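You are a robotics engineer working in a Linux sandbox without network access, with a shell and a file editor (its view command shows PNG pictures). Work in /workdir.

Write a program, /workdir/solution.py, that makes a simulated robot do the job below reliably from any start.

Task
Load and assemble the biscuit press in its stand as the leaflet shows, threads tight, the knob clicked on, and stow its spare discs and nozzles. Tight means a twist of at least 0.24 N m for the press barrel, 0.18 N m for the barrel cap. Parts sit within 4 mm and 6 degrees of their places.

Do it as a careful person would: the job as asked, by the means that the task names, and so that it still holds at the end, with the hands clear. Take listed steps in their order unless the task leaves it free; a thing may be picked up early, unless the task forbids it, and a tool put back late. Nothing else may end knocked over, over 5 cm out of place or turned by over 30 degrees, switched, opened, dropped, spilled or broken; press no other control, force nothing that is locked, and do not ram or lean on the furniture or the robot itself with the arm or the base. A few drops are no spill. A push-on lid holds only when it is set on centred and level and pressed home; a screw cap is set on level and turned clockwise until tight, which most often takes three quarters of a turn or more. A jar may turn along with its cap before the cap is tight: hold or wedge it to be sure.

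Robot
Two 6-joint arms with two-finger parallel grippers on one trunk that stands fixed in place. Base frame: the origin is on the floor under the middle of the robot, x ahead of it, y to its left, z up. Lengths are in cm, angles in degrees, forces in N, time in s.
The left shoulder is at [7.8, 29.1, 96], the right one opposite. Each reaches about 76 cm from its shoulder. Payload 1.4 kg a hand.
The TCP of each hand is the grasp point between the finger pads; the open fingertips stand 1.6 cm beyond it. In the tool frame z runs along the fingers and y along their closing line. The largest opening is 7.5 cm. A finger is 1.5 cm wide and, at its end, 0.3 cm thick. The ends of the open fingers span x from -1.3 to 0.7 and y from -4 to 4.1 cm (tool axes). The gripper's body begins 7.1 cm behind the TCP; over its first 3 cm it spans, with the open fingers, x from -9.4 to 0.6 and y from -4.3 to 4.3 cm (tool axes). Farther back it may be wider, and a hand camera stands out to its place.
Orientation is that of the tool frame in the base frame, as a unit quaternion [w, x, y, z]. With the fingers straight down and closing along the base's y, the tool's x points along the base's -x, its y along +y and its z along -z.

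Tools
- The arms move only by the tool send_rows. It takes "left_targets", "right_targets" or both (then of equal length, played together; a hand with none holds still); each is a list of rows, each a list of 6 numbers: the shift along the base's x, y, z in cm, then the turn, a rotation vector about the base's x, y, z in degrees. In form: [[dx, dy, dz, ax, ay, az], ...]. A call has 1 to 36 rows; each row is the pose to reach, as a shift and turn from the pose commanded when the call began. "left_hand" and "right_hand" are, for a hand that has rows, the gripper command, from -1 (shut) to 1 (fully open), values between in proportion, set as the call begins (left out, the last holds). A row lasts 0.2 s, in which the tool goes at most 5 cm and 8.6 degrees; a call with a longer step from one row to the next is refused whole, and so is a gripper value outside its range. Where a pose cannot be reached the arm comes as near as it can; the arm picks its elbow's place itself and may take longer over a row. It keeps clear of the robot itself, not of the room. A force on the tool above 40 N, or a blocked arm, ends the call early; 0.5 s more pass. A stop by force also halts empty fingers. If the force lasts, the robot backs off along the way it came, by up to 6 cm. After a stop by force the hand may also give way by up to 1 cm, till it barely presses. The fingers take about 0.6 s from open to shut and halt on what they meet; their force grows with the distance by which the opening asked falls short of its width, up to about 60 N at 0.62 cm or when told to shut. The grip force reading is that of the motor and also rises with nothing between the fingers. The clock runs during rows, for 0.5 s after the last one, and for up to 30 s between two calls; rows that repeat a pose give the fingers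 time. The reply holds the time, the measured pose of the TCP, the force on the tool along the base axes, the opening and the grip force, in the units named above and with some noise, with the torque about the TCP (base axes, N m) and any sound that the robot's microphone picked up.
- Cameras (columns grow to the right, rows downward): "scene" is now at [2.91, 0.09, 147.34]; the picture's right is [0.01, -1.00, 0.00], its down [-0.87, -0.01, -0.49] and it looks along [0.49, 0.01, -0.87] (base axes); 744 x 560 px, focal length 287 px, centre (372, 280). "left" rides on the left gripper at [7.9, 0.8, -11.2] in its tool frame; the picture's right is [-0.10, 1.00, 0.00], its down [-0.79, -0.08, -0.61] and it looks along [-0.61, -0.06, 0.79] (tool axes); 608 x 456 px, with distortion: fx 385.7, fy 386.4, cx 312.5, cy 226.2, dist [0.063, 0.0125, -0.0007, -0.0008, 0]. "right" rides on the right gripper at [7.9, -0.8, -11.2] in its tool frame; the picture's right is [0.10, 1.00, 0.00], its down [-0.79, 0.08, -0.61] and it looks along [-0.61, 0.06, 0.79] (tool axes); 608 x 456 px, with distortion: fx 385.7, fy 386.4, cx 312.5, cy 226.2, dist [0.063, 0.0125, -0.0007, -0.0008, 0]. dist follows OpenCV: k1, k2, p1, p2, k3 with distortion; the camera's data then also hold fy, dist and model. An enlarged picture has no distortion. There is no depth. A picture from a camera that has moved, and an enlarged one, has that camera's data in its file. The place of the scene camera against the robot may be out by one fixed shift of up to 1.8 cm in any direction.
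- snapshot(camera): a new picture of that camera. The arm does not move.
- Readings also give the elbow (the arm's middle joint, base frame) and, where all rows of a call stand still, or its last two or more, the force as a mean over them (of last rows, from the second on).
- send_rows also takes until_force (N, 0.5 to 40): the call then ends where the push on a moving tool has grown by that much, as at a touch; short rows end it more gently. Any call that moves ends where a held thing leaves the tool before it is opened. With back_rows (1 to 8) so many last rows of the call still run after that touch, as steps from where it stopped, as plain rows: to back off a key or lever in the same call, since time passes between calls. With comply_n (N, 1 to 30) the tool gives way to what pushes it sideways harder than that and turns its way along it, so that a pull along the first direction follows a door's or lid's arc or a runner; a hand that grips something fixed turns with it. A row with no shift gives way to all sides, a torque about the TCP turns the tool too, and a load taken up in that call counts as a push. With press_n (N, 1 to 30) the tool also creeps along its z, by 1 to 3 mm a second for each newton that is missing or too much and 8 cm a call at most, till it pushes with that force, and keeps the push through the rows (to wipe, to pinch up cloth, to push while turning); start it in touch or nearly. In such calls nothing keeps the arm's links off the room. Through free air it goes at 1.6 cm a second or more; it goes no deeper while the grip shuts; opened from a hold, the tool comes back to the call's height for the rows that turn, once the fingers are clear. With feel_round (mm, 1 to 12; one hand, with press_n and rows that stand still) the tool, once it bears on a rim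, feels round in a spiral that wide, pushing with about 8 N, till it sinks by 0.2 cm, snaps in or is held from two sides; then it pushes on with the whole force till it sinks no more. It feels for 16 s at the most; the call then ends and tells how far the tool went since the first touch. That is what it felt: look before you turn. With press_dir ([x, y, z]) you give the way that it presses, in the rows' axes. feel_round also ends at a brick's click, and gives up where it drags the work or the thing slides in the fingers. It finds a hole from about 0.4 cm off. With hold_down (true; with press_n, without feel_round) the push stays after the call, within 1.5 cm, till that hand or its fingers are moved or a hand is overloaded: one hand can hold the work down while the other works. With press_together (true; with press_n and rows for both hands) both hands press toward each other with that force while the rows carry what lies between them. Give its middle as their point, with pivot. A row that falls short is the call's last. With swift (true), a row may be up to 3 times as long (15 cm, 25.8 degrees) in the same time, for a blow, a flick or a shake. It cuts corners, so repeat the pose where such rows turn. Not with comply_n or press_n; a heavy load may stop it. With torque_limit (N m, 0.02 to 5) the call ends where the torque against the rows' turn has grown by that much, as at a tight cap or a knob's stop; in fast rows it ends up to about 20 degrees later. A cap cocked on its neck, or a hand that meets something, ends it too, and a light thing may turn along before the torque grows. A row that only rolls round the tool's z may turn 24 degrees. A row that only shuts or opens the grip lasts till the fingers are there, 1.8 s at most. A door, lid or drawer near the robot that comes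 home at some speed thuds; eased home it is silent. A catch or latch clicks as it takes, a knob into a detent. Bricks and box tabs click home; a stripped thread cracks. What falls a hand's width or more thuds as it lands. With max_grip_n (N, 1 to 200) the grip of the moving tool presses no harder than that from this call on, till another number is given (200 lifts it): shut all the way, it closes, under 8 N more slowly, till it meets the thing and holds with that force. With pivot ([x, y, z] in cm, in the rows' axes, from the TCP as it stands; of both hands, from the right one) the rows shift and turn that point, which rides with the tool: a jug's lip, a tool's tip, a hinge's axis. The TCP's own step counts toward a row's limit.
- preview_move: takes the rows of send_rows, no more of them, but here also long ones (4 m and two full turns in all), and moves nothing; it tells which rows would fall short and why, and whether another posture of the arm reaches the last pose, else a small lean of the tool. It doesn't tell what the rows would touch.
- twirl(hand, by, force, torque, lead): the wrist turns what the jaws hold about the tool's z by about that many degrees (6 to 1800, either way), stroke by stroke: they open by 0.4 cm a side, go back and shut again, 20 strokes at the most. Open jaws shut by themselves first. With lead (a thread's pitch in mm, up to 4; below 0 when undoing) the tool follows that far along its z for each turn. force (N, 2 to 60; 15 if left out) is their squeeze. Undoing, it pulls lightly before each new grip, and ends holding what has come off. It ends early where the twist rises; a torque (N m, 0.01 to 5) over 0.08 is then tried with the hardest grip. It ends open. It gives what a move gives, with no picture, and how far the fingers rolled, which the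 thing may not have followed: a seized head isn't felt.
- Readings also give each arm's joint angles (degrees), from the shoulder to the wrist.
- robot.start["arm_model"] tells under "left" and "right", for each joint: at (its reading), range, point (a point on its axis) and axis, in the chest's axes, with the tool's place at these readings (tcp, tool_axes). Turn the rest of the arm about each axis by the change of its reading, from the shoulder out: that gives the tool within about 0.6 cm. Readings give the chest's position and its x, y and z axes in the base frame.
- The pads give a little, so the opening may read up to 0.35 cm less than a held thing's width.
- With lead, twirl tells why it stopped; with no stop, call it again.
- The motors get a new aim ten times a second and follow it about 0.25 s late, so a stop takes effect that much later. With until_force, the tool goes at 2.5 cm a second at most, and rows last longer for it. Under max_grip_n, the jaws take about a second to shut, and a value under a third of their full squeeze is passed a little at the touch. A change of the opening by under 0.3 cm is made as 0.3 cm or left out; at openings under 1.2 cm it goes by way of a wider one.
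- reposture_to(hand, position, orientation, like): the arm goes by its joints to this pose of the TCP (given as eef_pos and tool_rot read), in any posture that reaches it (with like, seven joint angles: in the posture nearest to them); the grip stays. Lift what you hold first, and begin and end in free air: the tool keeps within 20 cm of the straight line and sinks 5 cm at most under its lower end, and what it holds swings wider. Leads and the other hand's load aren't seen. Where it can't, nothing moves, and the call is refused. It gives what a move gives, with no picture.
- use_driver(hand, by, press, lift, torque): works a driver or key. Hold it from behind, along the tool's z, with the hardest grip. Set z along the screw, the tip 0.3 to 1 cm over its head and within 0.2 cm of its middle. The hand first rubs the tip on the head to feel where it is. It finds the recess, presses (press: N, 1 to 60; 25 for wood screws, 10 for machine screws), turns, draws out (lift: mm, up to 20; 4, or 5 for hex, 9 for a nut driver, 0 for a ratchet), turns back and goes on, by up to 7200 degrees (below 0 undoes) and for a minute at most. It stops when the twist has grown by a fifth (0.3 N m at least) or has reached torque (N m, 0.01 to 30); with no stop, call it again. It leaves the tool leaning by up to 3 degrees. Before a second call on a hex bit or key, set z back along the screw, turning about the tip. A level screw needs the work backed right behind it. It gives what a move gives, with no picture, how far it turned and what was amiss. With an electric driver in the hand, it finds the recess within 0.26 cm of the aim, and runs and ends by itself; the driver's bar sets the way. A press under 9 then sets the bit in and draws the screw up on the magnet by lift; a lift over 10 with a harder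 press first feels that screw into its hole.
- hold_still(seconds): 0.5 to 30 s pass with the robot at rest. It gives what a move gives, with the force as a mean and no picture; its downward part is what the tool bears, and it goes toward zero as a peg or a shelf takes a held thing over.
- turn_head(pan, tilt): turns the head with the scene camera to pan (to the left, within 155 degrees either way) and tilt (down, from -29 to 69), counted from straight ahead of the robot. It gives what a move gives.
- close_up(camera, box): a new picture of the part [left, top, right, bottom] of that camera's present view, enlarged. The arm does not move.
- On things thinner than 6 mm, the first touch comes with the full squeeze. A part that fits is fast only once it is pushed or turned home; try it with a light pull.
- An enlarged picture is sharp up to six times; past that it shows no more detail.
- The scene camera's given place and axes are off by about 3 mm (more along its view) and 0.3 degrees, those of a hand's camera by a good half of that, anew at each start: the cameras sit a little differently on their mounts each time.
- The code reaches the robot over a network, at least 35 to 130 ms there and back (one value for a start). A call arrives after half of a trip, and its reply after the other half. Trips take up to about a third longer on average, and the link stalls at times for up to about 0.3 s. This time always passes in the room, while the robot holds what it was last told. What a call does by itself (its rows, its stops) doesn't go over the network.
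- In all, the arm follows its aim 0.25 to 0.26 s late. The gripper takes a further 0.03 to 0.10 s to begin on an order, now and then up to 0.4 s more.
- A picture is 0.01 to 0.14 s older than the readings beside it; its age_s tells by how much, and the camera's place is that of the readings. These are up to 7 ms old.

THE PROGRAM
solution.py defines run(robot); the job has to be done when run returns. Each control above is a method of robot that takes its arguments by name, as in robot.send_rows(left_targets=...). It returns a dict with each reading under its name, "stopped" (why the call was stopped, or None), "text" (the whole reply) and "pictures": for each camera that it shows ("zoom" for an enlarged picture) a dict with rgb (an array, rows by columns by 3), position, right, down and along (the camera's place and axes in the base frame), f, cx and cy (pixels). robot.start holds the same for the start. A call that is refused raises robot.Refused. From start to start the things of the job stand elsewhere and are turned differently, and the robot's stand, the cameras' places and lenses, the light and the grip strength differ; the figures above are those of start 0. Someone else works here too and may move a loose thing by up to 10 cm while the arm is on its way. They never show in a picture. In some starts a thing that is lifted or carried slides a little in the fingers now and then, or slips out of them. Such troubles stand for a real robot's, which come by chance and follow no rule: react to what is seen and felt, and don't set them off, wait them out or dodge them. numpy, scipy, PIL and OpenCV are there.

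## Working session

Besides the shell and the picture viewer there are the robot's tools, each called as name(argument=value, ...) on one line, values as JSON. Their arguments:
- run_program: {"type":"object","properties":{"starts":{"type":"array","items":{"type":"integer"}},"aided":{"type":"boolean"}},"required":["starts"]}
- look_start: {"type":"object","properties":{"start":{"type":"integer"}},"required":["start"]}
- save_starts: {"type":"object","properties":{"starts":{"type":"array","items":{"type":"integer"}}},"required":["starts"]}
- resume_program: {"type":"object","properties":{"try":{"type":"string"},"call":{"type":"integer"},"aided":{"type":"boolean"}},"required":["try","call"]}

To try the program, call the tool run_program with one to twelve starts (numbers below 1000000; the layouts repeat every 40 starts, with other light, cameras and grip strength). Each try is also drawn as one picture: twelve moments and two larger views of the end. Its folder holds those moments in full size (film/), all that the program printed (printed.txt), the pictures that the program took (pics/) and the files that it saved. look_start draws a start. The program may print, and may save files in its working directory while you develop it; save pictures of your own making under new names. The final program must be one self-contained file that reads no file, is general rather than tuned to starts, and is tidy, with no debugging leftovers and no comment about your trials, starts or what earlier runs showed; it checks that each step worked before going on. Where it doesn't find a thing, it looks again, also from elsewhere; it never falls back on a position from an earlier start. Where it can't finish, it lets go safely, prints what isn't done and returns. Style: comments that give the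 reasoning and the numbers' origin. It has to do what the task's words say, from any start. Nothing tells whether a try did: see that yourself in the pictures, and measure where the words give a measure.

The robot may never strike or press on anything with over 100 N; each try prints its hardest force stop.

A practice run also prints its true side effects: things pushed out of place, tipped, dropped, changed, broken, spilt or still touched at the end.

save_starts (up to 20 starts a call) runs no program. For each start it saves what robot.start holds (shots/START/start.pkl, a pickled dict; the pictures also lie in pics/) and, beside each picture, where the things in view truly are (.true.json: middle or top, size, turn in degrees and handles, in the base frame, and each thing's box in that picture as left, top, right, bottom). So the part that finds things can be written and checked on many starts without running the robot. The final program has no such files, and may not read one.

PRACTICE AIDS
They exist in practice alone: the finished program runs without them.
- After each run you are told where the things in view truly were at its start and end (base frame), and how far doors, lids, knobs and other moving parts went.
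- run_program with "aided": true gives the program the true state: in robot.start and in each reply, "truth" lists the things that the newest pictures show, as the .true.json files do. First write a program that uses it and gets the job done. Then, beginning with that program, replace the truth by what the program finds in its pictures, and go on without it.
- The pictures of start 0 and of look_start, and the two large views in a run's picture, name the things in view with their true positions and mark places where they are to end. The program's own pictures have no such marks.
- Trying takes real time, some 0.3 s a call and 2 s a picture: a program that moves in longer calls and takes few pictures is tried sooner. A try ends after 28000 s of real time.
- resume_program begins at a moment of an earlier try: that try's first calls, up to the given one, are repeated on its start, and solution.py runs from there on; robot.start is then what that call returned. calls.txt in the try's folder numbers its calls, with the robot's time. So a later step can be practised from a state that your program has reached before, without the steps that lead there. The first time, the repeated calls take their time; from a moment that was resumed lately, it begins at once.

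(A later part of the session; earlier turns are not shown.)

```bash
cd /workdir && cat src/g_survey.py src/h_world.py src/i_handle.py
```

```text
# ---------------------------------------------------------------------------
# Finding things: the head camera maps the table, the hand cameras look closely.
# ---------------------------------------------------------------------------

FOUND = 0.42            # a fit with a lower score shows something else
TRACKED = 0.22          # the same for a fit that begins close to where the thing has to be
USUAL_TABLE = 73.0      # only where the search begins: the stand's apparent size gives the true height


def lying(shift, turn=10.0, lean=0.3):
    """Covariance of a thing on a level top: free to slide and turn, not to rise."""
    return spread((shift, shift, 0.03 + 0.02 * lean), (lean, lean, turn))


def neighbours(picture, body, bodies):
    """Those bodies that may hide this one in the picture or border on it."""
    def cone(b):
        to_middle = apply(b.pose, b.corners.mean(0)) - picture.pose[:3, 3]
        return to_middle, np.degrees(norm(np.ptp(b.corners, axis=0)) / 2 / norm(to_middle))
    direction, width = cone(body)
    return [b for b in bodies if b is not body and (b.held or angle(cone(b)[0], direction) < width + cone(b)[1] + 4)]


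def covered_by(picture, bodies, margin):
    """Mask of the pixels that show these bodies, grown by margin pixels."""
    mask = np.zeros(picture.size[::-1], np.uint8)
    for body in bodies:
        for solid in body.solids:
            corners = apply(inv(picture.pose) @ body.pose, solid.corners)
            if corners[:, 2].max() > 1:
                cv2.fillConvexPoly(mask, cv2.convexHull(picture.project(corners).clip(-3000, 3000).astype(np.int32)), 1)
    return cv2.dilate(mask, np.ones((2 * margin + 1,) * 2, np.uint8)) > 0


def search(picture, part, rests, room, bodies, tries=4):
    """Fits of a part in each of its resting poses at the spots of its colour."""
    columns, rows = np.meshgrid(*[np.arange(0, n, 4) for n in picture.size])
    grid = np.stack([columns, rows], -1)
    ground = picture.at_height(grid, room.table + 0.7 * part.mark).reshape(*rows.shape, 3)
    taken = covered_by(picture, [b for b in bodies if b.held or b.colour == part.colour or part.colour == "steel"], 3)
    free = (room.look_up(room.backdrop, ground[..., :2]) > 0) & ~taken[rows, columns]
    size = min(part.radius, 4.5) * picture.focal[0] / 4 / np.median(norm(ground - picture.pose[:3, 3], axis=2))
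    heat = picture.likeness(part.colour)
    if part.colour == "steel":      # it mirrors the table, so only its edges amid bare table give it away
        amid = cv2.blur(picture.likeness("table"), (int(20 * size) + 1,) * 2)
        heat = heat * np.clip(np.hypot(*np.gradient(picture.light)) * 25 - 0.4, 0, 1) * amid ** 2
    if part.colour == "white":
        heat = heat * np.clip(picture.light * 5 - 0.4, 0, 1)
    heat, fits = cv2.GaussianBlur(cv2.blur(heat, (4, 4))[rows, columns] * free, (0, 0), 0.75 * size), []
    for _ in range(tries):
        peak = np.unravel_index(heat.argmax(), heat.shape)
        if heat[peak] < 0.02:
            break
        heat[norm(grid - grid[peak], axis=2) < 4 * 1.8 * size] = 0
        trials = []
        for rest in rests:
            level = abs(rest[2, 2]) > 0.999
            spot = picture.at_height(grid[peak], room.table + apply(rest, Z * part.mark)[2])[0]
            for yaw in np.arange(0, max(part.period, 1) if level else 360, 10 if level else 15):
                body = Body(part.solids, upright((*spot[:2], room.table), yaw) @ rest)
                trials.append(Fit(picture, body, lying(3, 10, 0.3 if level else 3), neighbours(picture, body, bodies))
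                              .slide(min(0.6 * part.radius, 2.2) + 0.6))
        fits += [fit.refine() for fit in sorted(trials, key=lambda f: -f.score)[:3] if fit.score > 0.2]
    return fits


def merit(fit):
    """How surely a fit shows a part: well borne out, wholly in view, and amid bare table."""
    in_view = fit.framed ** 2 * min(fit.seen / (2 * np.ptp(fit.body.corners, axis=0).max()), 1)
    return fit.score * in_view * min(0.4 + fit.colour_share(-1), 1)


def chart_table(room, picture, bodies):
    """Marks from an overview where the table is bare, and where it ends at a leaflet or the wall."""
    cells = np.stack(np.meshgrid(*map(np.arange, room.SHAPE), indexing="ij"), -1) * room.CELL + room.CORNER
    pixels = picture.pixel(np.c_[cells.reshape(-1, 2), np.full(cells[..., 0].size, room.table)]).reshape(cells.shape)
    top = ((norm(picture.hue, axis=2) < 0.1) & (picture.light > -0.7)).astype(np.float32)
    top = cv2.morphologyEx((sample(top, pixels) > 0.5).astype(np.uint8), cv2.MORPH_OPEN, np.ones((3, 5), np.uint8))
    top |= sample(covered_by(picture, bodies, 4).astype(np.float32), pixels) > 0.5
    top = cv2.morphologyEx(top, cv2.MORPH_CLOSE, np.ones((7, 7), np.uint8))
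    _, labels, stats, _ = cv2.connectedComponentsWithStats(top)
    top = labels == 1 + stats[1:, cv2.CC_STAT_AREA].argmax()
    in_front = np.maximum.accumulate(top[::-1], axis=0)[::-1] | ~top.any(0)
    room.bare = distance_transform_edt(top) * room.CELL
    room.backdrop = distance_transform_edt(in_front, (0.89, 1)) * room.CELL


class World:
    """What is known of the room, and the looks and free moves that keep it up to date."""

    def __init__(self, robot):
        self.link, self.parts = Link(robot), make_parts()
        self.arms = [Arm(self.link, name) for name in ("left", "right")]
        self.room, self.stand, self.hues = Room(self.parts), self.parts["stand"], {}

    def picture(self, camera, box=None):
        if box is None:
            shot = self.link.call("snapshot", camera=camera)["pictures"][camera]
        else:
            shot = self.link.call("close_up", camera=camera, box=[float(edge) for edge in box])["pictures"]["zoom"]
        picture = Picture(shot, self.hues.get(camera))
        self.hues.setdefault(camera, picture.table_hue)
        return picture

    # -- the head camera --

    def enlarged(self, centre, half):
        """The head camera's close-up of the table within half (cm, along x and y) of a point."""
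        view = self.overview
        corners = view.pixel([(centre[0] + i * half[0], centre[1] + j * half[1], self.room.table) for i in (-1, 1) for j in (-1, 1)])
        size = np.minimum(max(np.ptp(corners, axis=0) / (4, 3)) * np.array([4, 3]), view.size)
        low = np.clip((corners.min(0) + corners.max(0) - size) / 2, 0, view.size - size)
        return self.picture("scene", [*low, *(low + size)])

    def tiles(self):
        """Close-ups of all that the arms can reach: 15 to 75 cm ahead and some 50 cm to either side."""
        return [self.enlarged((x, y), (21, 31)) for x in (33, 58) for y in (-20, 26)]

    def spot(self, pictures, part, rests, others=()):
        """Searches pictures for a part. Returns the best fit if that is good enough to take its pose from."""
        bodies = self.room.bodies(part) + list(others)
        best = max((fit for picture in pictures for fit in search(picture, part, rests, self.room, bodies)), key=merit, default=None)
        if best and merit(best) > FOUND:
            part.pose = best.pose
            return best
        return None

    def spot_discs(self, picture):
        """The discs start on the drying block: one flat on its pedestal, two on edge in its slots."""
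        rack = self.parts["drying block"]
        places = [pose((*PEDESTAL, 2.2))] + [on_edge(*slot, 1.2) for slot in BLOCK_SLOTS]
        discs = [part for part in self.parts.values() if part.name.endswith("disc")]

        def fits(turn):
            turned_rack = Body(rack.solids, rack.pose @ upright((0, 0, 0), turn))
            return turned_rack.pose, [max((Fit(picture, Body(disc.solids, turned_rack.pose @ place), lying(0.4, 2, 2), [turned_rack])
                                           .slide(0.8).refine() for place in places), key=lambda f: f.score) for disc in discs]

        rack.pose, found = max(fits(0), fits(180), key=lambda option: sum(fit.score for fit in option[1]))
        for disc, fit in zip(discs, found):
            disc.pose = fit.pose if fit.score > FOUND else None

    def spot_missing(self, pictures, others=()):
        """Searches for all things not yet found, lying as they are laid out for the job."""
        for part in self.parts.values():
            if part.pose is None and part.laid_out is not None:
                fit = self.spot(pictures, part, [part.laid_out], others)
                if fit and part.name == "drying block":
                    self.spot_discs(fit.picture)
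                if fit and part.name == "dough":
                    self.parts["saucer"].pose = part.pose @ inv(part.laid_out)

    def survey(self):
        """Finds the table and the parts with the head camera, the arms swung out of its way."""
        room = self.room
        for arm in self.arms:
            arm.follow(np.linspace(arm.joints, PARKED, 4)[1:])
        self.link.call("turn_head", pan=0, tilt=58)
        self.overview, room.table = self.picture("scene"), USUAL_TABLE
        chart_table(room, self.overview, [])
        tiles = self.tiles()
        fit = self.spot(tiles, self.stand, [pose()])
        if not fit:
            raise Failure("the stand is not in sight")
        fit = Fit(fit.picture, self.stand, spread(3, (0.2, 0.2, 3)), []).refine()
        self.stand.pose, room.table = upright(fit.pose[:3, 3], heading(fit.pose[:3, 0])), fit.pose[2, 3]
        self.spot_missing(tiles)
        chart_table(room, self.overview, room.bodies())

    # -- free moves --

    def balls(self, arm):
        hand = hand_balls(arm.opening)
        return np.vstack([hand, load_balls(arm.load, arm.hold)]) if arm.load else hand

    def go(self, arm, q):
        path = None if np.isnan(q).any() else self.room.route(arm, q, self.balls(arm), self.room.bodies())
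        if path is None:
            raise Failure(f"no clear way for the {arm.name} arm")
        if arm.follow(path)["stopped"]:
            raise Failure(f"the {arm.name} arm was stopped on its way")

    def park(self, arm):
        if np.abs(arm.joints - PARKED).max() > 3:
            self.go(arm, PARKED)

    def bring(self, arm, T):
        """Takes a hand to T, the other arm out of the way first."""
        self.park(self.arms[arm is self.arms[0]])
        self.go(arm, arm.solve(T))

    # -- the hand cameras --

    def in_view(self, arm):
        """All that a hand's camera may see, its own fingers and their load included."""
        if arm.load:
            arm.load.pose = arm.tool() @ arm.hold
        hand = Body(finger_solids(arm.opening), arm.tool(), held=True)
        return self.room.bodies() + [hand] + [arm.load] * bool(arm.load)

    def sight(self, arm, picture, part, covariance, reach):
        """Fits a part that stands in the room, and corrects both its pose and the arm's errors by that."""
        expected = arm.camera()
        picture.pose = expected[0]
        fit = Fit(picture, part, covariance, neighbours(picture, part, self.in_view(arm)), expected[1]).slide(reach).refine()
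        if fit.score < TRACKED or fit.seen < min(2 * part.radius, 8):
            return False
        arm.learn(expected, fit.camera, fit.camera_covariance)
        picture.pose = arm.tool() @ arm.mount
        part.pose = picture.pose @ inv(fit.camera) @ fit.pose
        return True

    def sight_stand(self, arm, picture, shift=0.1, reach=1.0):
        found = self.sight(arm, picture, self.stand, spread((shift, shift, 0.01), (0.01, 0.01, 4 * shift)), reach)
        self.stand.pose = upright((*self.stand.pose[:2, 3], self.room.table), heading(self.stand.pose[:3, 0]))
        for part in self.parts.values():
            if part.seat is not None:
                part.pose = self.stand.pose @ part.seat
        return found

    def sight_load(self, arm, picture):
        """Measures how the load sits in the hand. It can slide and pivot between the pads, but hardly across them."""
        picture.pose, axes = arm.tool() @ arm.mount, block_diag(*[arm.tool()[:3, :3]] * 2)
        others = neighbours(picture, arm.load, self.in_view(arm))
        fit = Fit(picture, arm.load, axes @ spread((0.3, 0.2, 0.15), (1, 3, 2)) @ axes.T, others).slide(0.6).refine()
        if fit.score > TRACKED:
            arm.hold, arm.load.pose = inv(arm.tool()) @ fit.pose, fit.pose
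        return fit.score > TRACKED

    def sight_fingers(self, arm, picture):
        """The camera sits some 2 mm from its given place on the hand; the fingers in its picture show how."""
        picture.pose = arm.mount
        fit = Fit(picture, Body(finger_solids(arm.opening), pose()), EXACT, [], arm.mount_doubt).slide(0.6).refine()
        if fit.score > FOUND:
            arm.mount, arm.mount_doubt = fit.camera, fit.camera_covariance + spread(0.02, 0.02)

    def viewpoints(self, arm, point, distance):
        """Tool poses from which the hand's camera has a point in its sights, and what each costs."""
        R = (about(2, np.arange(0, 360, 15))[:, None] @ about(1, np.array([-30, -15, 0, 15, 30])) @ DOWN).reshape(-1, 3, 3)
        sights = arm.mount[:3, 3] + distance * unit(np.array([-0.45, 0, 0.9]))      # between the fingers, ahead of their tips
        tools = pose(point - R @ sights, R)
        steep = angle_from_down(R @ unit(sights - arm.mount[:3, 3]))
        return tools, self.room.cost(arm, tools, hand_balls(FULL_OPENING), self.room.bodies(), 5) * 3 + ((steep - 25) / 20) ** 2

    def calibrate(self, arm):
        """Looks at the stand from two postures, which shows most of what the joint readings miss."""
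        tools, costs = self.viewpoints(arm, self.stand.middle, 30)
        seen = 0
        for _ in range(5):
            best = costs.argmin()
            if np.isfinite(costs[best]) and seen < 2:
                self.bring(arm, tools[best])
                picture = self.picture(arm.name)
                self.sight_fingers(arm, picture)
                seen += self.sight_stand(arm, picture, 0.02, 1.5 if seen else 6)
                costs = costs + np.array([4 * np.exp(-(norm(step_between(tools[best], T)[3:]) / 50) ** 2) for T in tools])
        arm.calibrated = seen > 0

# ---------------------------------------------------------------------------
# Handling: picking a part up, and setting it down or into its place.
# ---------------------------------------------------------------------------

HOVER = 4.0     # a hand stops this far above its work to look


class Grasp:
    """One way to move a part: the arm, the tool's pose in the part's frame, the opening that the part
    asks for, and the part's pose where it is let go."""

    def __init__(self, arm, grip, width, target, cost):
        self.arm, self.grip, self.width, self.target, self.cost = arm, grip, width, target, cost


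class Handler(World):
    def grip_costs(self, arm, poses, grips, opening, rise, bodies):
        """What each grip costs on a part at each pose, there and on the way up from there."""
        tools, balls = poses[:, None] @ grips, hand_balls(opening)
        costs = self.room.cost(arm, tools, balls, bodies)
        for height in (1.5, rise):
            fine = np.isfinite(costs)
            if fine.any():
                costs[fine] += 0.4 * self.room.cost(arm, lifted(tools[fine], height), balls, bodies)
        return costs

    def plan(self, part, source, targets, rise, tilt=45, by_faces=False, target_costs=0.0):
        """The best grasp that takes a part from the source pose to one of the targets, or None.
        The part's symmetry leaves the hand's direction free at either end, so each is chosen by itself."""
        grips, costs = face_grips() if by_faces else rim_grips(part, np.arange(-tilt, tilt + 1, 7.5))
        width, alike = part.height if by_faces else part.width, likenesses(part)
        sources, ends = source @ alike, (np.array(targets)[:, None] @ alike).reshape(-1, 4, 4)
        best, others = None, self.room.bodies(part)
        for arm in self.arms:
            take = self.grip_costs(arm, sources, grips, min(width + 2, FULL_OPENING), HOVER + 1, others + [Body(part.solids, source)])
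            usable = np.isfinite(take).any(0)
            if not usable.any():
                continue
            put = self.grip_costs(arm, ends, grips[usable], width + 0.8, rise, others)
            put += np.repeat(np.broadcast_to(target_costs, len(targets)), len(alike))[:, None]
            total = costs[usable] + take[:, usable].min(0) + put.min(0)
            k = total.argmin()
            if np.isfinite(total[k]) and (best is None or total[k] < best.cost):
                turn = alike[take[:, usable][:, k].argmin()]
                best = Grasp(arm, turn @ grips[usable][k], width, ends[put[:, k].argmin()] @ inv(turn), total[k])
        return best

    def free_spots(self, part):
        """Upright poses on bare table, well apart from each other and from all things."""
        room = self.room
        xy = np.stack(np.meshgrid(np.arange(24, 62, 2.0), np.arange(-36, 42, 2.0)), -1).reshape(-1, 2)
        points = np.c_[xy, np.full(len(xy), room.table + 0.3)]
        space = np.min([gaps_to(body, points, np.zeros(len(xy))) for body in room.bodies(part)] + [room.look_up(room.bare, xy)], axis=0)
        worth = np.minimum(space - part.radius, 5) - 0.06 * norm(xy - (part.middle + self.stand.middle)[:2] / 2, axis=1)
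        worth[space < part.radius + 1.2] = -np.inf
        spots = []
        while len(spots) < 14 and np.isfinite(worth.max()):
            spots.append(pose((*xy[worth.argmax()], room.table)))
            worth[norm(xy - spots[-1][:2, 3], axis=1) < 7] = -np.inf
        return spots

    def stage(self, part, target, rise):
        """Stands a part upright on a free spot from which a hand can take it on to the target."""
        spots = self.free_spots(part)
        onward = [self.plan(part, spot, [target], rise) for spot in spots]
        grasp = self.plan(part, part.pose, spots, HOVER, 75, target_costs=[g.cost if g else np.inf for g in onward])
        if grasp is None:
            raise Failure(f"no hand can take the {part.name} where it lies")
        arm = grasp.arm
        self.pick(part, grasp)
        self.bring(arm, lifted(grasp.target, 2) @ inv(arm.hold))
        if not self.sight_load(arm, self.picture(arm.name)):
            raise Failure(f"the {part.name} is not in the hand as it was")
        arm.settle(lifted(grasp.target, 0.8) @ inv(arm.hold), tolerance=0.15)
        self.lower(arm, lifted(grasp.target, -0.3), 0)
        self.release(arm, grasp.width + 1.5, HOVER)
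        part.pose = upright((*part.pose[:2, 3], self.room.table), heading(part.pose[:3, 0]))

    def sight_loose(self, arm, part, shift, reach):
        """Fits a part that stands free; whatever it stands on is taken to have moved with it."""
        before = part.pose
        if not self.sight(arm, self.picture(arm.name), part, lying(shift, 8, 0.3 if part.tilt < 5 else 2), reach):
            return False
        return True

    def pick(self, part, grasp):
        arm = grasp.arm
        if not arm.calibrated:
            self.calibrate(arm)
        arm.set_fingers(min(grasp.width + 2, FULL_OPENING))
        if angle_from_down((part.pose @ grasp.grip @ arm.mount)[:3, 2]) > 55:       # too flat a view to measure by
            tools, costs = self.viewpoints(arm, part.middle, 24)
            self.bring(arm, tools[costs.argmin()])
            if not self.sight_loose(arm, part, 1.0, 2.5):
                raise Failure(f"the {part.name} is not where it was")
        self.bring(arm, lifted(part.pose @ grasp.grip, HOVER + 1))
        if not self.sight_loose(arm, part, 1.0, 2.5):
            raise Failure(f"the {part.name} is not where it was")
        arm.settle(lifted(part.pose @ grasp.grip, 2.5), tolerance=0.15)
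        arm.line(part.pose @ grasp.grip, 0.6)
        self.sight_loose(arm, part, 0.3, 0.8)
        arm.settle(part.pose @ grasp.grip, tolerance=0.06)
        arm.set_fingers(0, part.squeeze)
        if not -0.5 < arm.opening - grasp.width < 0.3:
            raise Failure(f"the fingers did not close on the {part.name}")
        # The pads centre the part between them.
        arm.hold = inv(arm.tool()) @ part.pose
        arm.hold[1, 3] -= apply(arm.hold, Z * part.grip)[1]
        arm.load, part.held, part.seat = part, True, None
        arm.line(lifted(arm.tool(), HOVER), 0.8)

    def release(self, arm, opening, rise):
        part = arm.load
        part.pose, part.held, arm.load = arm.tool() @ arm.hold, False, None
        arm.set_fingers(min(opening, FULL_OPENING), part.squeeze)
        arm.line(lifted(arm.tool(), rise), 0.8)

    def lower(self, arm, target, search=0.25):
        """Lowers the load to the pose target in short steps, each aimed afresh at the target's axis.
        Where it hangs on a rim, the aim wanders outward in a spiral. Tells whether it got there."""
        tool, foot = target @ inv(arm.hold), apply(arm.hold, np.zeros(3))
        stuck, lowest = 0, np.inf
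        while 0.035 * (stuck - 2) < search:
            height = apply(arm.tool(), foot)[2] - target[2, 3]
            if height < 0.06:
                return True
            stuck, lowest = (0, height) if height < lowest - 0.12 else (stuck + 1, lowest)
            wander = about(2, 100 * stuck) @ X * 0.035 * max(stuck - 2, 0)
            arm.line(pose(wander + Z * max(height - 0.35, -0.2)) @ tool, 0.2, free=False)
        return False

    def aim(self, arm, seat, height, receiver):
        """Holds the load over its seat at a height, correcting by what the hand's camera sees of both."""
        part = arm.load
        for look in range(4):
            picture = self.picture(arm.name)
            if not self.sight_stand(arm, picture):
                raise Failure("the stand is not where it was")
            if receiver and self.sight(arm, picture, receiver, spread((0.1, 0.1, 0.03), (0.3, 0.3, 1)), 0.4):
                seat = pose(np.r_[(inv(self.stand.pose) @ receiver.pose)[:2, 3], seat[2, 3]], seat[:3, :3])
            if not self.sight_load(arm, picture):
                raise Failure(f"the {part.name} is not in the hand as it was")
            target = self.stand.pose @ seat
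            miss = part.pose[:3, 3] - lifted(target, height)[:3, 3]
            arm.settle(lifted(target, height) @ inv(arm.hold), apply(arm.hold, np.zeros(3)))
            if look and norm(miss) < 0.3:
                break
        return target
```

```bash
cd /workdir; for f in dbg exp6 exp7 exp8 exp9 lib ov an14 exp4; do echo "#### $f"; cat dev/$f.py; done
```

```text
#### dbg

# ---- development wrappers ----
import pickle,time,os,traceback,sys,glob
exec(open('/workdir/dev/draw.py').read())
np.set_printoptions(precision=2,suppress=True,linewidth=200)
LOGF=open('dbg.txt','w'); CALLS=[0]; W=[None]; FITS=[]
def dbg(*a): print(f'[{CALLS[0]}]',*a,file=LOGF,flush=True)
_call=Link.call
def call(self,control,**k):
    r=_call(self,control,**k)
    if control!='preview_move': CALLS[0]+=1
    if r.get('stopped') or 'sound' in r.get('text','').lower() or 'hear' in r.get('text','').lower(): dbg('TEXT',control,r.get('stopped'),[l for l in r['text'].split('\n') if not l.startswith(('left_','right_','chest','head','t:'))])
    return r
Link.call=call
def wrapfit(name):
    f=getattr(World,name)
    def g(self,arm,picture,*a,**k):
        del FITS[:]; n=0; r=f(self,arm,picture,*a,**k)
        ft=max(FITS[n:],key=lambda x:x.score) if FITS[n:] else None
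        if ft is not None:
            dbg(' ',name,getattr(ft.body,'name','?'),r,f'sc {ft.score:.2f} seen {ft.seen:.0f} cam',ft.state[:6],'body',ft.state[6:])
            if name!='sight_fingers':
                cv2.imwrite(f'ov/{CALLS[0]:04d}.png',np.asarray(picture.shot['rgb'])[...,::-1])
                pickle.dump(dict(shot={k:v for k,v in picture.shot.items() if k!='rgb'},hue=self.hues[arm.name],start=ft.start,prior=ft.prior,state=ft.state,score=ft.score,name=ft.body.name,held=ft.body.held,opening=arm.opening,
                    others=[(getattr(b,'name','hand'),b.pose,b.held) for b in ft.others]),open(f"ov/{CALLS[0]:04d}_{len(picture.__dict__.get('dbgfits',[]))}.pkl",'wb'))
            picture.__dict__.setdefault('dbgfits',[]).append(ft)
            cv2.imwrite(f'ov/{CALLS[0]:04d}_{arm.name[0]}.jpg',overlay(picture.dbgfits,1.5,crop=False)[...,::-1])
        del FITS[:]
        return r
    setattr(World,name,g)
os.makedirs('ov',exist_ok=True)
_refine=Fit.refine
def refine(self):
    _refine(self); FITS.append(self); del FITS[:-40]; return self
Fit.refine=refine
wrapfit('sight'); wrapfit('sight_fingers'); wrapfit('sight_load')
VERB=[False]
_line=Arm.line
def line(self,T,*a,**k):
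    r=_line(self,T,*a,**k)
    if VERB[0]: dbg('   line miss',step_between(self.tool(),T),'F',self.read('contact_force'),'M',self.read('moment'))
    return r
Arm.line=line
_settle=Arm.settle
def settle(self,T,point=TIP,*a,**k):
    c=CALLS[0]; _settle(self,T,point,*a,**k); dbg('  settle',CALLS[0]-c,'calls, miss',apply(T,point)-apply(self.tool(),point),step_between(self.tool(),T)[3:])
Arm.settle=settle
_sf=Arm.set_fingers
def sf(self,o,*a,**k):
    _sf(self,o,*a,**k); dbg('  fingers',o,'->',self.opening,self.read('finger_force'))
Arm.set_fingers=sf
def save(w,tag):
    st=dict(calls=CALLS[0],hues=w.hues,room={k:v for k,v in w.room.__dict__.items() if k!='parts'},overview=(w.overview.shot,w.overview.table_hue),
        parts={n:{k:v for k,v in p.__dict__.items() if k in('pose','seat','held')} for n,p in w.parts.items()},
        arms=[{k:(v.name if k=='load' and v else v) for k,v in a.__dict__.items() if k!='link'} for a in w.arms],
        extra={k:v for k,v in w.__dict__.items() if isinstance(v,(int,float,set,bool,np.ndarray))})
    pickle.dump(st,open(f'state_{CALLS[0]}.pkl','wb')); dbg('SAVED',tag)
def restore(cls,robot,path):
    st=pickle.load(open(path,'rb'))
    pics=robot.start.get('pictures',{})
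    for n in('left','right'): pics.setdefault(n,st['overview'][0])
    robot.start['pictures']=pics
    for k,v in (('chest position',[0.02,-0.02,96.0]),): robot.start.setdefault(k,v)
    w=cls(robot); w.hues=st['hues']; w.room.__dict__.update(st['room']); w.overview=Picture(*st['overview']); CALLS[0]=st['calls']; w.__dict__.update(st['extra'])
    for n,d in st['parts'].items(): w.parts[n].__dict__.update(d)
    for a,d in zip(w.arms,st['arms']):
        a.__dict__.update(d); a.load=w.parts[d['load']] if d['load'] else None
    return w

def begin(cls,robot):
    if robot.start['t']>0:
        path=open('/workdir/dev/resume.txt').read().strip(); return restore(cls,robot,glob.glob('/workdir/runs/'+path)[0])
    w=cls(robot); w.survey(); dbg({n:(p.middle.round(1).tolist() if p.pose is not None else None) for n,p in w.parts.items()}); save(w,'survey'); return w
#### exp6
def put(w,name,seat,entry,recv,tilt=45):
    p=w.parts[name]; t=time.time(); up=0.4*(name=='red disc'); g=w.plan(p,p.pose,[lifted(w.stand.pose@seat,up)],entry+HOVER,tilt); dbg(name,g.arm.name,g.cost,'tilt',angle((p.pose@g.grip)[:3,2],-Z),f'{time.time()-t:.1f}s')
    seat=inv(w.stand.pose)@lifted(g.target,-up)
    w.pick(p,g); arm=g.arm; dbg('err',arm.error)
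    w.bring(arm,lifted(w.stand.pose@seat,entry+2.5)@inv(arm.hold))
    target=w.aim(arm,seat,entry+0.5,recv); w.target=target; save(w,'aimed '+name)
    VERB[0]=True; dbg('lower',w.lower(arm,target)); VERB[0]=False; save(w,'lowered '+name)
    return arm,p,g,seat
def check(w,arm,p,seat):
    p.seat=seat; pic=w.picture(arm.name); w.sight_stand(arm,pic); w.sight(arm,pic,p,spread(0.3,3),0.5); dbg('seat',step_between(seat,inv(w.stand.pose)@p.pose)); save(w,p.name)
def run(robot):
    w=begin(Handler,robot); P=w.parts; w.arms[0].calibrated=False
    try:
        #arm,p,g,seat=put(w,'red disc',pose((*SOCKET,BOARD+1.65)),0.0,P['ring'])
        #w.release(arm,g.width+0.8,HOVER); check(w,arm,p,pose((*SOCKET,2.6)))
        t=time.time(); w.stage(P['barrel'],w.stand.pose@pose((*SOCKET,3.0)),5); dbg('staged',time.time()-t); save(w,'staged')
        arm,p,g,seat=put(w,'barrel',pose((*SOCKET,3.0)),0.8,P['ring'])
    except Exception: dbg(traceback.format_exc())
#### exp7
def tr(r,names=('barrel','ring','stand')):
    return ' '.join(f"{t['name'][-4:]}{t['centre']}y{t['yaw']:.0f}t{t['tilt']}" for t in r.get('truth',[]) if any(n in t['name'] for n in names) and 'cap' not in t['name'])
def show(w,arm,tag):
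    r=w.link.call('snapshot',camera=arm.name); dbg(tag,'tool',arm.tool()[:3,3],f'{heading(arm.tool()[:3,0]):.1f}','op',arm.opening,tr(r))
def turn(w,arm,centre,by,T0):
    A=np.linspace(0,by,int(abs(by)/6)+2)[1:]
    Ts=np.array([pose(centre)@upright((0,0,0),-a)@pose(-centre)@T0 for a in A]); path=arm.solve(Ts)
    r=arm.follow(path,free=False)
    return Ts[-1],path[-1]
def run(robot):
    w=begin(Handler,robot); P=w.parts; arm=w.arms[0]; b=P['barrel']
    try:
        centre=w.target[:3,3]; T0=arm.tool(); dbg(arm.joints)
        az=np.arange(-180,181,10); Ts=np.array([pose(centre)@upright((0,0,0),-a)@pose(-centre)@T0 for a in az])
        c=w.room.cost(arm,Ts,hand_balls(5.4),w.room.bodies(b))
        lo,hi=-180,0; at=0; total=0; centre=(w.stand.pose@pose((*SOCKET,3.0)))[:3,3]; T0=pose(np.r_[centre[:2]-T0[:2,3],-0.1])@T0
        def T(a): return pose(centre-Z*0.2*total/360)@upright((0,0,0),-a)@pose(-centre)@T0
        for stroke in range(3):
            while at+20<=hi:
                at+=20; total+=20
                path=arm.solve(np.array([T(a) for a in np.linspace(at-20,at,5)[1:]]))
                aims=[]; q0=arm.joints; way=np.sign(path[-1]-path[-2]); prev=q0
                for q in path: aims.append(q+arm.lead(np.sign(q-prev))); prev=q
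                arm.play(aims+[aims[-1]]*3)
                dbg(total,'lag',(path[-1]-arm.joints),'miss',step_between(arm.tool(),T(at))[:3],'F',arm.read('contact_force'),'M',arm.read('moment'))
                if (path[-1]-arm.joints)[5]<-5: break
            arm.play([arm.rest(arm.joints)]); arm.set_fingers(5.4,25); show(w,arm,'open'); save(w,'stroke')
            if stroke==2: break
            pic=w.picture(arm.name); w.sight_stand(arm,pic); new=(w.stand.pose@pose((*SOCKET,3.0)))[:3,3]; T0=pose(new-centre)@T0; centre=new
            arm.follow(arm.solve(np.array([T(a) for a in np.linspace(at,lo,12)[1:]]))); at=lo
            arm.settle(T(at)); arm.set_fingers(0,25)
    except Exception: dbg(traceback.format_exc())
#### exp8
def tr(r,names=('barrel','ring','stand')):
    return ' '.join(f"{t['name'][-4:]}{t['centre']}y{t['yaw']:.0f}t{t['tilt']}" for t in r.get('truth',[]) if any(n in t['name'] for n in names) and 'cap' not in t['name'])
def show(w,arm,tag):
    r=w.link.call('snapshot',camera=arm.name); dbg(tag,'tool',arm.tool()[:3,3],f'{heading(arm.tool()[:3,0]):.1f}','op',arm.opening,tr(r))

def jac(arm,q):
    T=arm.chain(q)[2]; J=np.array([step_between(T,arm.chain(q+0.01*e)[2]) for e in np.eye(6)]).T*100
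    return J*np.r_[[np.degrees(0.01)]*3,1,1,1][:,None]
def run(robot):
    w=begin(Handler,robot); P=w.parts; arm=w.arms[0]; b=P['barrel']
    try:
        rng=np.random.default_rng(0); D=[];Tq=[]
        for k in range(10):
            arm.play([arm.rest(arm.joints)+rng.uniform(-.7,.7,6)*DRAG.mean(0)]*8); q=arm.joints
            D.append(arm.aim-q); Tq.append(jac(arm,q).T@np.r_[arm.read('contact_force'),arm.read('moment')])
        D=np.array(D);Tq=np.array(Tq); fit=np.array([np.polyfit(D[:,j],Tq[:,j],1) for j in range(6)]); dbg('K Nm/deg',fit[:,0].round(3).tolist(),'offs',fit[:,1],'res',(Tq-D*fit[:,0]-fit[:,1]).std(0))
        K=-fit[:,0]
        T0=arm.tool(); centre=(w.stand.pose@pose((*SOCKET,3.0)))[:3,3]; T0=pose(np.r_[centre[:2]-T0[:2,3],0])@T0
        def T(a): return pose(centre)@upright((0,0,0),-a)@pose(-centre)@T0
        arm.follow(arm.solve(np.array([T(a) for a in np.linspace(0,-150,12)[1:]]))); at=-150
        arm.settle(T(at)); arm.set_fingers(0,45); save(w,'gripped'); prev=arm.joints
        for step in [0,15,15]+[3]*14:
            at+=step; q=arm.solve(T(at)); aim=q+arm.lead(np.sign(q-prev))*(step>0)+jac(arm,q).T@np.r_[0,0,-15,0,0,0]/K; prev=q
            r=arm.play([(aim+arm.aim)/2]+[aim]*4)
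            dbg(at+150,'lag',(q-arm.joints),'miss',step_between(arm.tool(),T(at))[:3],'F',arm.read('contact_force'),'M',arm.read('moment'))
            if at%9==0: show(w,arm,'  ')
        arm.play([arm.rest(arm.joints)]); arm.set_fingers(5.4,25); show(w,arm,'open')
        arm.line(lifted(arm.tool(),5)); q=arm.joints; T1=arm.chain(arm.aim)[2]; qq=Rotation.from_matrix(T1[:3,:3]).as_quat()
        w.link.call('send_rows',left_targets=[[0.7,0.5,0.6,1,0,2]])
        r=w.link.call('reposture_to',hand='left',position=T1[:3,3].tolist(),orientation=np.roll(qq,1).tolist())
        arm.play([arm.aim]*8); dbg('after reposture: aim-q',arm.aim-arm.joints,'by torque',(jac(arm,arm.joints).T@np.r_[arm.read('contact_force'),arm.read('moment')]-fit[:,1])/fit[:,0])
    except Exception: dbg(traceback.format_exc())
#### exp9
def jac(arm,q):
    T=arm.chain(q)[2]; J=np.array([step_between(T@pose(TIP),arm.chain(q+0.01*e)[2]@pose(TIP)) for e in np.eye(6)]).T*100
    return J*np.r_[[np.degrees(0.01)]*3,1,1,1][:,None]
def run(robot):
    w=begin(Handler,robot); P=w.parts; arm=w.arms[0]; out=[]
    try:
        K=np.array([1.4,1.4,1.4,0.5,0.175,0.175]); arm.line(lifted(arm.tool(),8)); arm.set_fingers(0,30)
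        for xy,tilt in (((38,22),(0,0,0)),((38,22),(0,-30,0)),((38,22),(25,0,0)),((38,22),(0,15,0))):
            R=rot(tilt)@about(2,180-120)@DOWN; T=pose(np.r_[xy,w.room.table]-R@TIP,R)
            w.go(arm,arm.solve(lifted(T,3))); arm.line(lifted(T,0.5)); arm.line(lifted(T,-0.6),0.2,free=False); q=arm.joints
            dbg('touch height',apply(arm.tool(),TIP)[2]-w.room.table)
            for f in (8,16,24,32):
                aim=q+jac(arm,q).T@np.r_[0,0,-f,0,0,0]/K; r=arm.play(list(np.linspace(arm.aim,aim,4)[1:])+[aim]*6)
                dbg(f,'aim-q',arm.aim-arm.joints,'moved',arm.joints-q,'F',arm.read('contact_force'),'M',arm.read('moment'))
                out.append((arm.aim-arm.joints,arm.joints-q,jac(arm,arm.joints),arm.read('contact_force')))
                if r['stopped']: arm.aim=arm.joints; break
            arm.play([arm.rest(arm.joints)]*2); arm.line(lifted(T,3))
        q=arm.joints; T1=arm.chain(arm.aim)[2]; qq=Rotation.from_matrix(T1[:3,:3]).as_quat()
        r=w.link.call('reposture_to',hand='left',position=T1[:3,3].tolist(),orientation=np.roll(qq,1).tolist()); dbg(r['text'][-300:],arm.joints-q)
    except Exception: dbg(traceback.format_exc())
    pickle.dump(out,open('k.pkl','wb'))
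#### lib
import glob,pickle,sys,time,json
for _f in sorted(glob.glob('/workdir/src/[a-z]_*.py')): exec(compile(open(_f).read(),_f,'exec'))
sys.path.insert(0,'/workdir/dev')
from mont import mont
np.set_printoptions(precision=2,suppress=True,linewidth=200)
exec(open('/workdir/dev/draw.py').read())
class Fake:
    def __init__(s,n): s.start=pickle.load(open(f'/workdir/shots/{n}/start.pkl','rb'))
def load_log(n): return pickle.load(open(glob.glob(f'/workdir/runs/{n:03d}_*')[0]+'/log.pkl','rb'))
def load_fit(path):
    d=pickle.load(open(path,'rb')); run=path.split('/ov/')[0]; n=int(path.split('/')[-1][:4])
    fs=[f'{run}/ov/{n:04d}.png']
    shot=dict(d['shot'],rgb=cv2.imread(fs[0])[...,::-1].copy()); pic=Picture(shot,d['hue']); pic.pose=d['start'][0]
    def body(nm,T,held):
        b=Body(finger_solids(d['opening']),T) if nm=='hand' else make_parts()[nm]; b.pose=T; b.held=held; return b
    C=np.linalg.inv(d['prior'])
    return d,Fit(pic,body(d['name'],d['start'][1],d['held']),C[6:,6:],[body(*o) for o in d['others']],C[:6,:6])
#### ov
import sys,glob
sys.path.insert(0,'/workdir/dev')
from mont import mont
d=glob.glob(f'/workdir/runs/{int(sys.argv[1]):03d}_*')[0]
fs=sorted(glob.glob(d+'/ov/*.jpg'))
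if len(sys.argv)>4: fs=[f for f in fs if any(int(a.split('-')[0])<=int(f.split('/')[-1][:4])<=int(a.split('-')[-1]) for a in sys.argv[4:])]
mont(fs,int(sys.argv[2]),int(sys.argv[3]))
#### an14
exec(open('dev/lib.py').read())
class Replay:
    def __init__(s,n):
        s.start=Fake(n).start; s.S=pickle.load(open(sorted(glob.glob(f'/workdir/runs/*_start{n}/survey.pkl'))[-1],'rb'))
        s.truth=sum([x.get('truth',[]) for x in s.S],[]); s.k=0
        for j in glob.glob(f'/workdir/shots/{n}/pics/*.true.json'):
            d=json.load(open(j)); s.truth+=d if isinstance(d,list) else [v for v in d.values() if isinstance(v,list)][0]
    def turn_head(s,**k): return {}
    def snapshot(s,**k): return s.S[0]
    def close_up(s,**k): s.k+=1; return s.S[s.k]
ims=[]
_spot=World.spot
def spot(self,pics,part,*a):
    f=_spot(self,pics,part,*a); F[part.name]=f; return f
World.spot=spot
for n in map(int,sys.argv[1:]):
    r=Replay(n); w=World(r); t0=time.time(); F={}
    w.survey(); off=truth_error(w.stand,r.truth)
    print(n,f'{time.time()-t0:.0f}s z{w.room.table:.1f}',' '.join((f"{k[:3]}:"+(f"{merit(F[k]):.2f}" if k in F else '')+f"/{norm((truth_error(p,r.truth)-off)[:2]):.1f}") if p.pose is not None else f'{k[:4]}:NONE' for k,p in w.parts.items() if k!='saucer'),flush=True)
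    if len(sys.argv)<6:
        ims+=[overlay([f],2,pad=12) for f in F.values() if f]
        ims.append(np.dstack([np.clip(w.room.backdrop*25,0,255),np.clip(w.room.bare*50,0,255),w.room.bare*0]).astype(np.uint8)[::-1,::-1])
if ims: mont(ims[:44],11 if len(ims)>22 else 6,120 if len(ims)>22 else 200)
#### exp4

import pickle
def run(robot):
    link=Link(robot); arms=[Arm(link,n) for n in ('left','right')]
    for a in arms: a.follow(np.linspace(a.joints,PARKED,4)[1:])
    link.call('turn_head',pan=0,tilt=58)
    r=link.call('snapshot',camera='scene'); out=[r]; pic=Picture(r['pictures']['scene'])
    for x in (30,60):
        for y in (-22,28):
            P=pic.pixel(np.array([[x+i*19,y+j*30,73] for i in (-1,1) for j in (-1,1)]))
            c=(P.min(0)+P.max(0))/2; w=max(np.ptp(P[:,0]),np.ptp(P[:,1])*4/3)/2
            out.append(link.call('close_up',camera='scene',box=[float(v) for v in (c[0]-w,c[1]-w*.75,c[0]+w,c[1]+w*.75)]))
    print([a.joints-PARKED for a in arms],[o['pictures'].get('zoom',{}).get('f') for o in out])
    pickle.dump(out,open('survey.pkl','wb'))
```

View /workdir/start0/pics/000_scene.png

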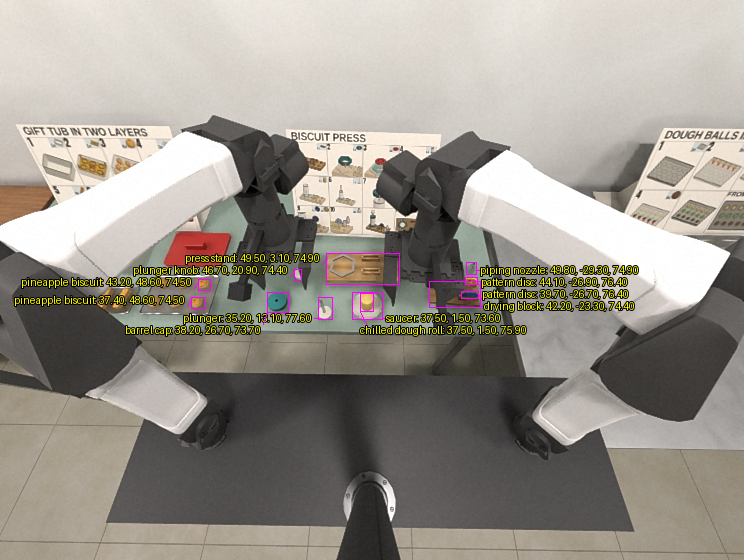

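```bash
cd /workdir && ls view pics runs/004_start0 runs/004_start0/pics runs/019_start9 | head -100; cat dev/draw.py dev/mont.py; cat shots/0/pics/*scene*.true.json | head -c 3000
```

```text
pics:

runs/004_start0:
calls.txt
film
film.png
pics
printed.txt
solution.py

runs/004_start0/pics:
000_left.json
000_left.png
000_right.json
000_right.png
000_scene.json
000_scene.png
003_scene.json
003_scene.png
004_zoom.json
004_zoom.png
005_zoom.json
005_zoom.png
006_zoom.json
006_zoom.png
007_zoom.json
007_zoom.png
008_zoom.json
008_zoom.png
009_zoom.json
009_zoom.png
010_zoom.json
010_zoom.png

runs/019_start9:
calls.txt
dbg.txt
film
film.png
ov
pics
printed.txt
solution.py
state_220.pkl
state_237.pkl
state_252.pkl

view:
m.png

def overlay(fits,scale=1,crop=True,pad=30):
    pic=fits[0].picture
    im=cv2.resize(np.asarray(pic.shot['rgb'],np.uint8),None,fx=scale,fy=scale,interpolation=cv2.INTER_CUBIC); allp=[]
    for f in fits:
        o=Outline(pic,f.placed())
        if not len(o.points): continue
        off,mer=o.candidates(pic,3); ok=(mer*(abs(off)<1.3)).max(1)
        for p,k in zip(o.pixels,ok):
            cv2.circle(im,tuple(int(v) for v in np.round(((p+.5)*scale-.5)*8)),6,(0,255,0) if k>0.5 else (255,255,0) if k>0.15 else (255,0,255),-1,cv2.LINE_AA,3)
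        allp.append(o.pixels)
    if crop and allp:
        P=np.vstack(allp);c=(P.min(0)+P.max(0))/2;w=max(np.ptp(P[:,0])/2+pad,(np.ptp(P[:,1])/2+pad)*4/3)
        im=cv2.getRectSubPix(im,(int(2*w*scale),int(1.5*w*scale)),tuple(float(v) for v in c*scale))
    return im
TRUE_NAMES={'press stand':['stand'],'six-sided end ring':['ring'],'chilled dough roll':['dough'],'plunger':['plunger'],'piping nozzle':['first nozzle','second nozzle'],'press barrel':['barrel'],'barrel cap':['cap'],'plunger knob':['knob'],'saucer':['saucer'],'drying block':['drying block'],'pattern disc':['red disc','blue disc','yellow disc']}
def truth_error(part,truth):
    c=[np.array(t['centre']) for t in truth if part.name in TRUE_NAMES.get(t['name'],[])]
    return min((part.middle-x for x in c),key=norm) if c else np.full(3,np.nan)
import sys,cv2,numpy as np,glob
def mont(files,cols,w,out='/workdir/view/m.png'):
    ims=[]
    for f in files:
        im=cv2.imread(f) if isinstance(f,str) else np.ascontiguousarray(f[...,::-1])
        im=cv2.resize(im,(w,w*3//4),interpolation=cv2.INTER_AREA)
        if isinstance(f,str): cv2.putText(im,f.split('/')[-1][:-4],(3,12),0,0.45,(0,255,255),1)
        ims.append(im)
    while len(ims)%cols: ims.append(np.zeros_like(ims[0]))
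    cv2.imwrite(out,np.vstack([np.hstack(ims[i:i+cols]) for i in range(0,len(ims),cols)]))
if __name__=='__main__':
    d=glob.glob(f'/workdir/runs/{int(sys.argv[1]):03d}_*')[0]
    fs=[sorted(glob.glob(f'{d}/pics/{int(n):03d}_*.png'))[-1] for n in sys.argv[4:]]
    mont(fs,int(sys.argv[2]),int(sys.argv[3]))
{"time_s": 0.0, "things": [{"name": "press stand", "centre": [49.5, 3.1, 74.9], "size": [21.0, 9.5, 3.8], "yaw": -89.0, "tilt": 0, "foot_top_z": [73.0, 76.8], "box": [326, 253, 399, 284]}, {"name": "six-sided end ring", "centre": [63.5, 34.5, 73.8], "size": [5.6, 6.5, 1.6], "yaw": 115.0, "tilt": 0, "foot_top_z": [73.0, 74.6]}, {"name": "pattern disc", "centre": [42.5, -19.5, 75.4], "size": [4.4, 4.4, 0.4], "yaw": -94.0, "tilt": 0, "foot_top_z": [75.2, 75.6]}, {"name": "pattern disc", "centre": [44.1, -26.9, 76.4], "size": [4.4, 4.4, 0.4], "yaw": -94.0, "tilt": 93, "foot_top_z": [74.2, 78.6], "box": [465, 277, 477, 284]}, {"name": "pattern disc", "centre": [39.7, -26.7, 76.4], "size": [4.4, 4.4, 0.4], "yaw": -94.0, "tilt": 93, "foot_top_z": [74.2, 78.6], "box": [461, 291, 478, 298]}, {"name": "chilled dough roll", "centre": [37.5, 1.5, 75.9], "size": [3.5, 3.5, 5.0], "yaw": 76.0, "tilt": 0, "foot_top_z": [73.4, 78.4], "box": [360, 293, 373, 311]}, {"name": "plunger", "centre": [35.2, 13.1, 77.6], "size": [3.8, 3.8, 9.2], "yaw": -116.0, "tilt": 0, "foot_top_z": [73.0, 82.2], "box": [318, 297, 332, 319]}, {"name": "piping nozzle", "centre": [48.6, -11.4, 74.9], "size": [2.5, 2.4, 3.8], "yaw": 84.0, "tilt": 0, "foot_top_z": [73.0, 76.8]}, {"name": "piping nozzle", "centre": [49.8, -29.3, 74.9], "size": [2.5, 2.4, 3.8], "yaw": -101.0, "tilt": 0, "foot_top_z": [73.0, 76.8], "box": [466, 262, 476, 274]}, {"name": "press barrel", "centre": [53.4, 31.5, 75.3], "size": [4.5, 4.5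, 10.0], "yaw": -79.0, "tilt": 90, "foot_top_z": [73.0, 77.5]}, {"name": "barrel cap", "centre": [38.2, 26.7, 73.7], "size": [5.4, 5.4, 1.5], "yaw": -15.0, "tilt": 0, "foot_top_z": [73.0, 74.5], "box": [267, 292, 288, 312]}, {"name": "plunger knob", "centre": [46.7, 20.9, 74.4], "size": [3.6, 3.6, 2.9], "yaw": 9.0, "tilt": 0, "foot_top_z": [73.0, 75.9], "box": [294, 269, 301, 280]}, {"name": "saucer", "centre": [37.5, 1.5, 73.6], "size": [8.4, 8.2, 1.1], "yaw": 76.0, "tilt": 0, "foot_top_z": [73.0, 74.1], "box": [352, 292, 382, 319]}, {"name": "drying block", "centre": [42.2, -23.3, 74.4], "size": [14.0, 8.0, 2.8], "yaw": -94.0, "tilt": 0, "foot_top_z": [73.0, 75.8], "box": [429, 281, 480, 307]}, {"name": "pineapple biscuit", "centre": [37.4, 48.6, 74.5], "size": [3.0, 3.0, 2.1], "yaw": -70.0, "tilt": 0, "foot_top_z": [73.4, 75.5], "box": [191, 297, 204, 308]}, {"name": "pineapple biscuit", "centre": [43.2, 48.6, 74.5], "size": [3.0, 3.0, 2.1], "yaw": 170.0, "tilt": 0, "foot_top_z": [73.4, 75.5], "box": [198, 279, 210, 290]}]}
```

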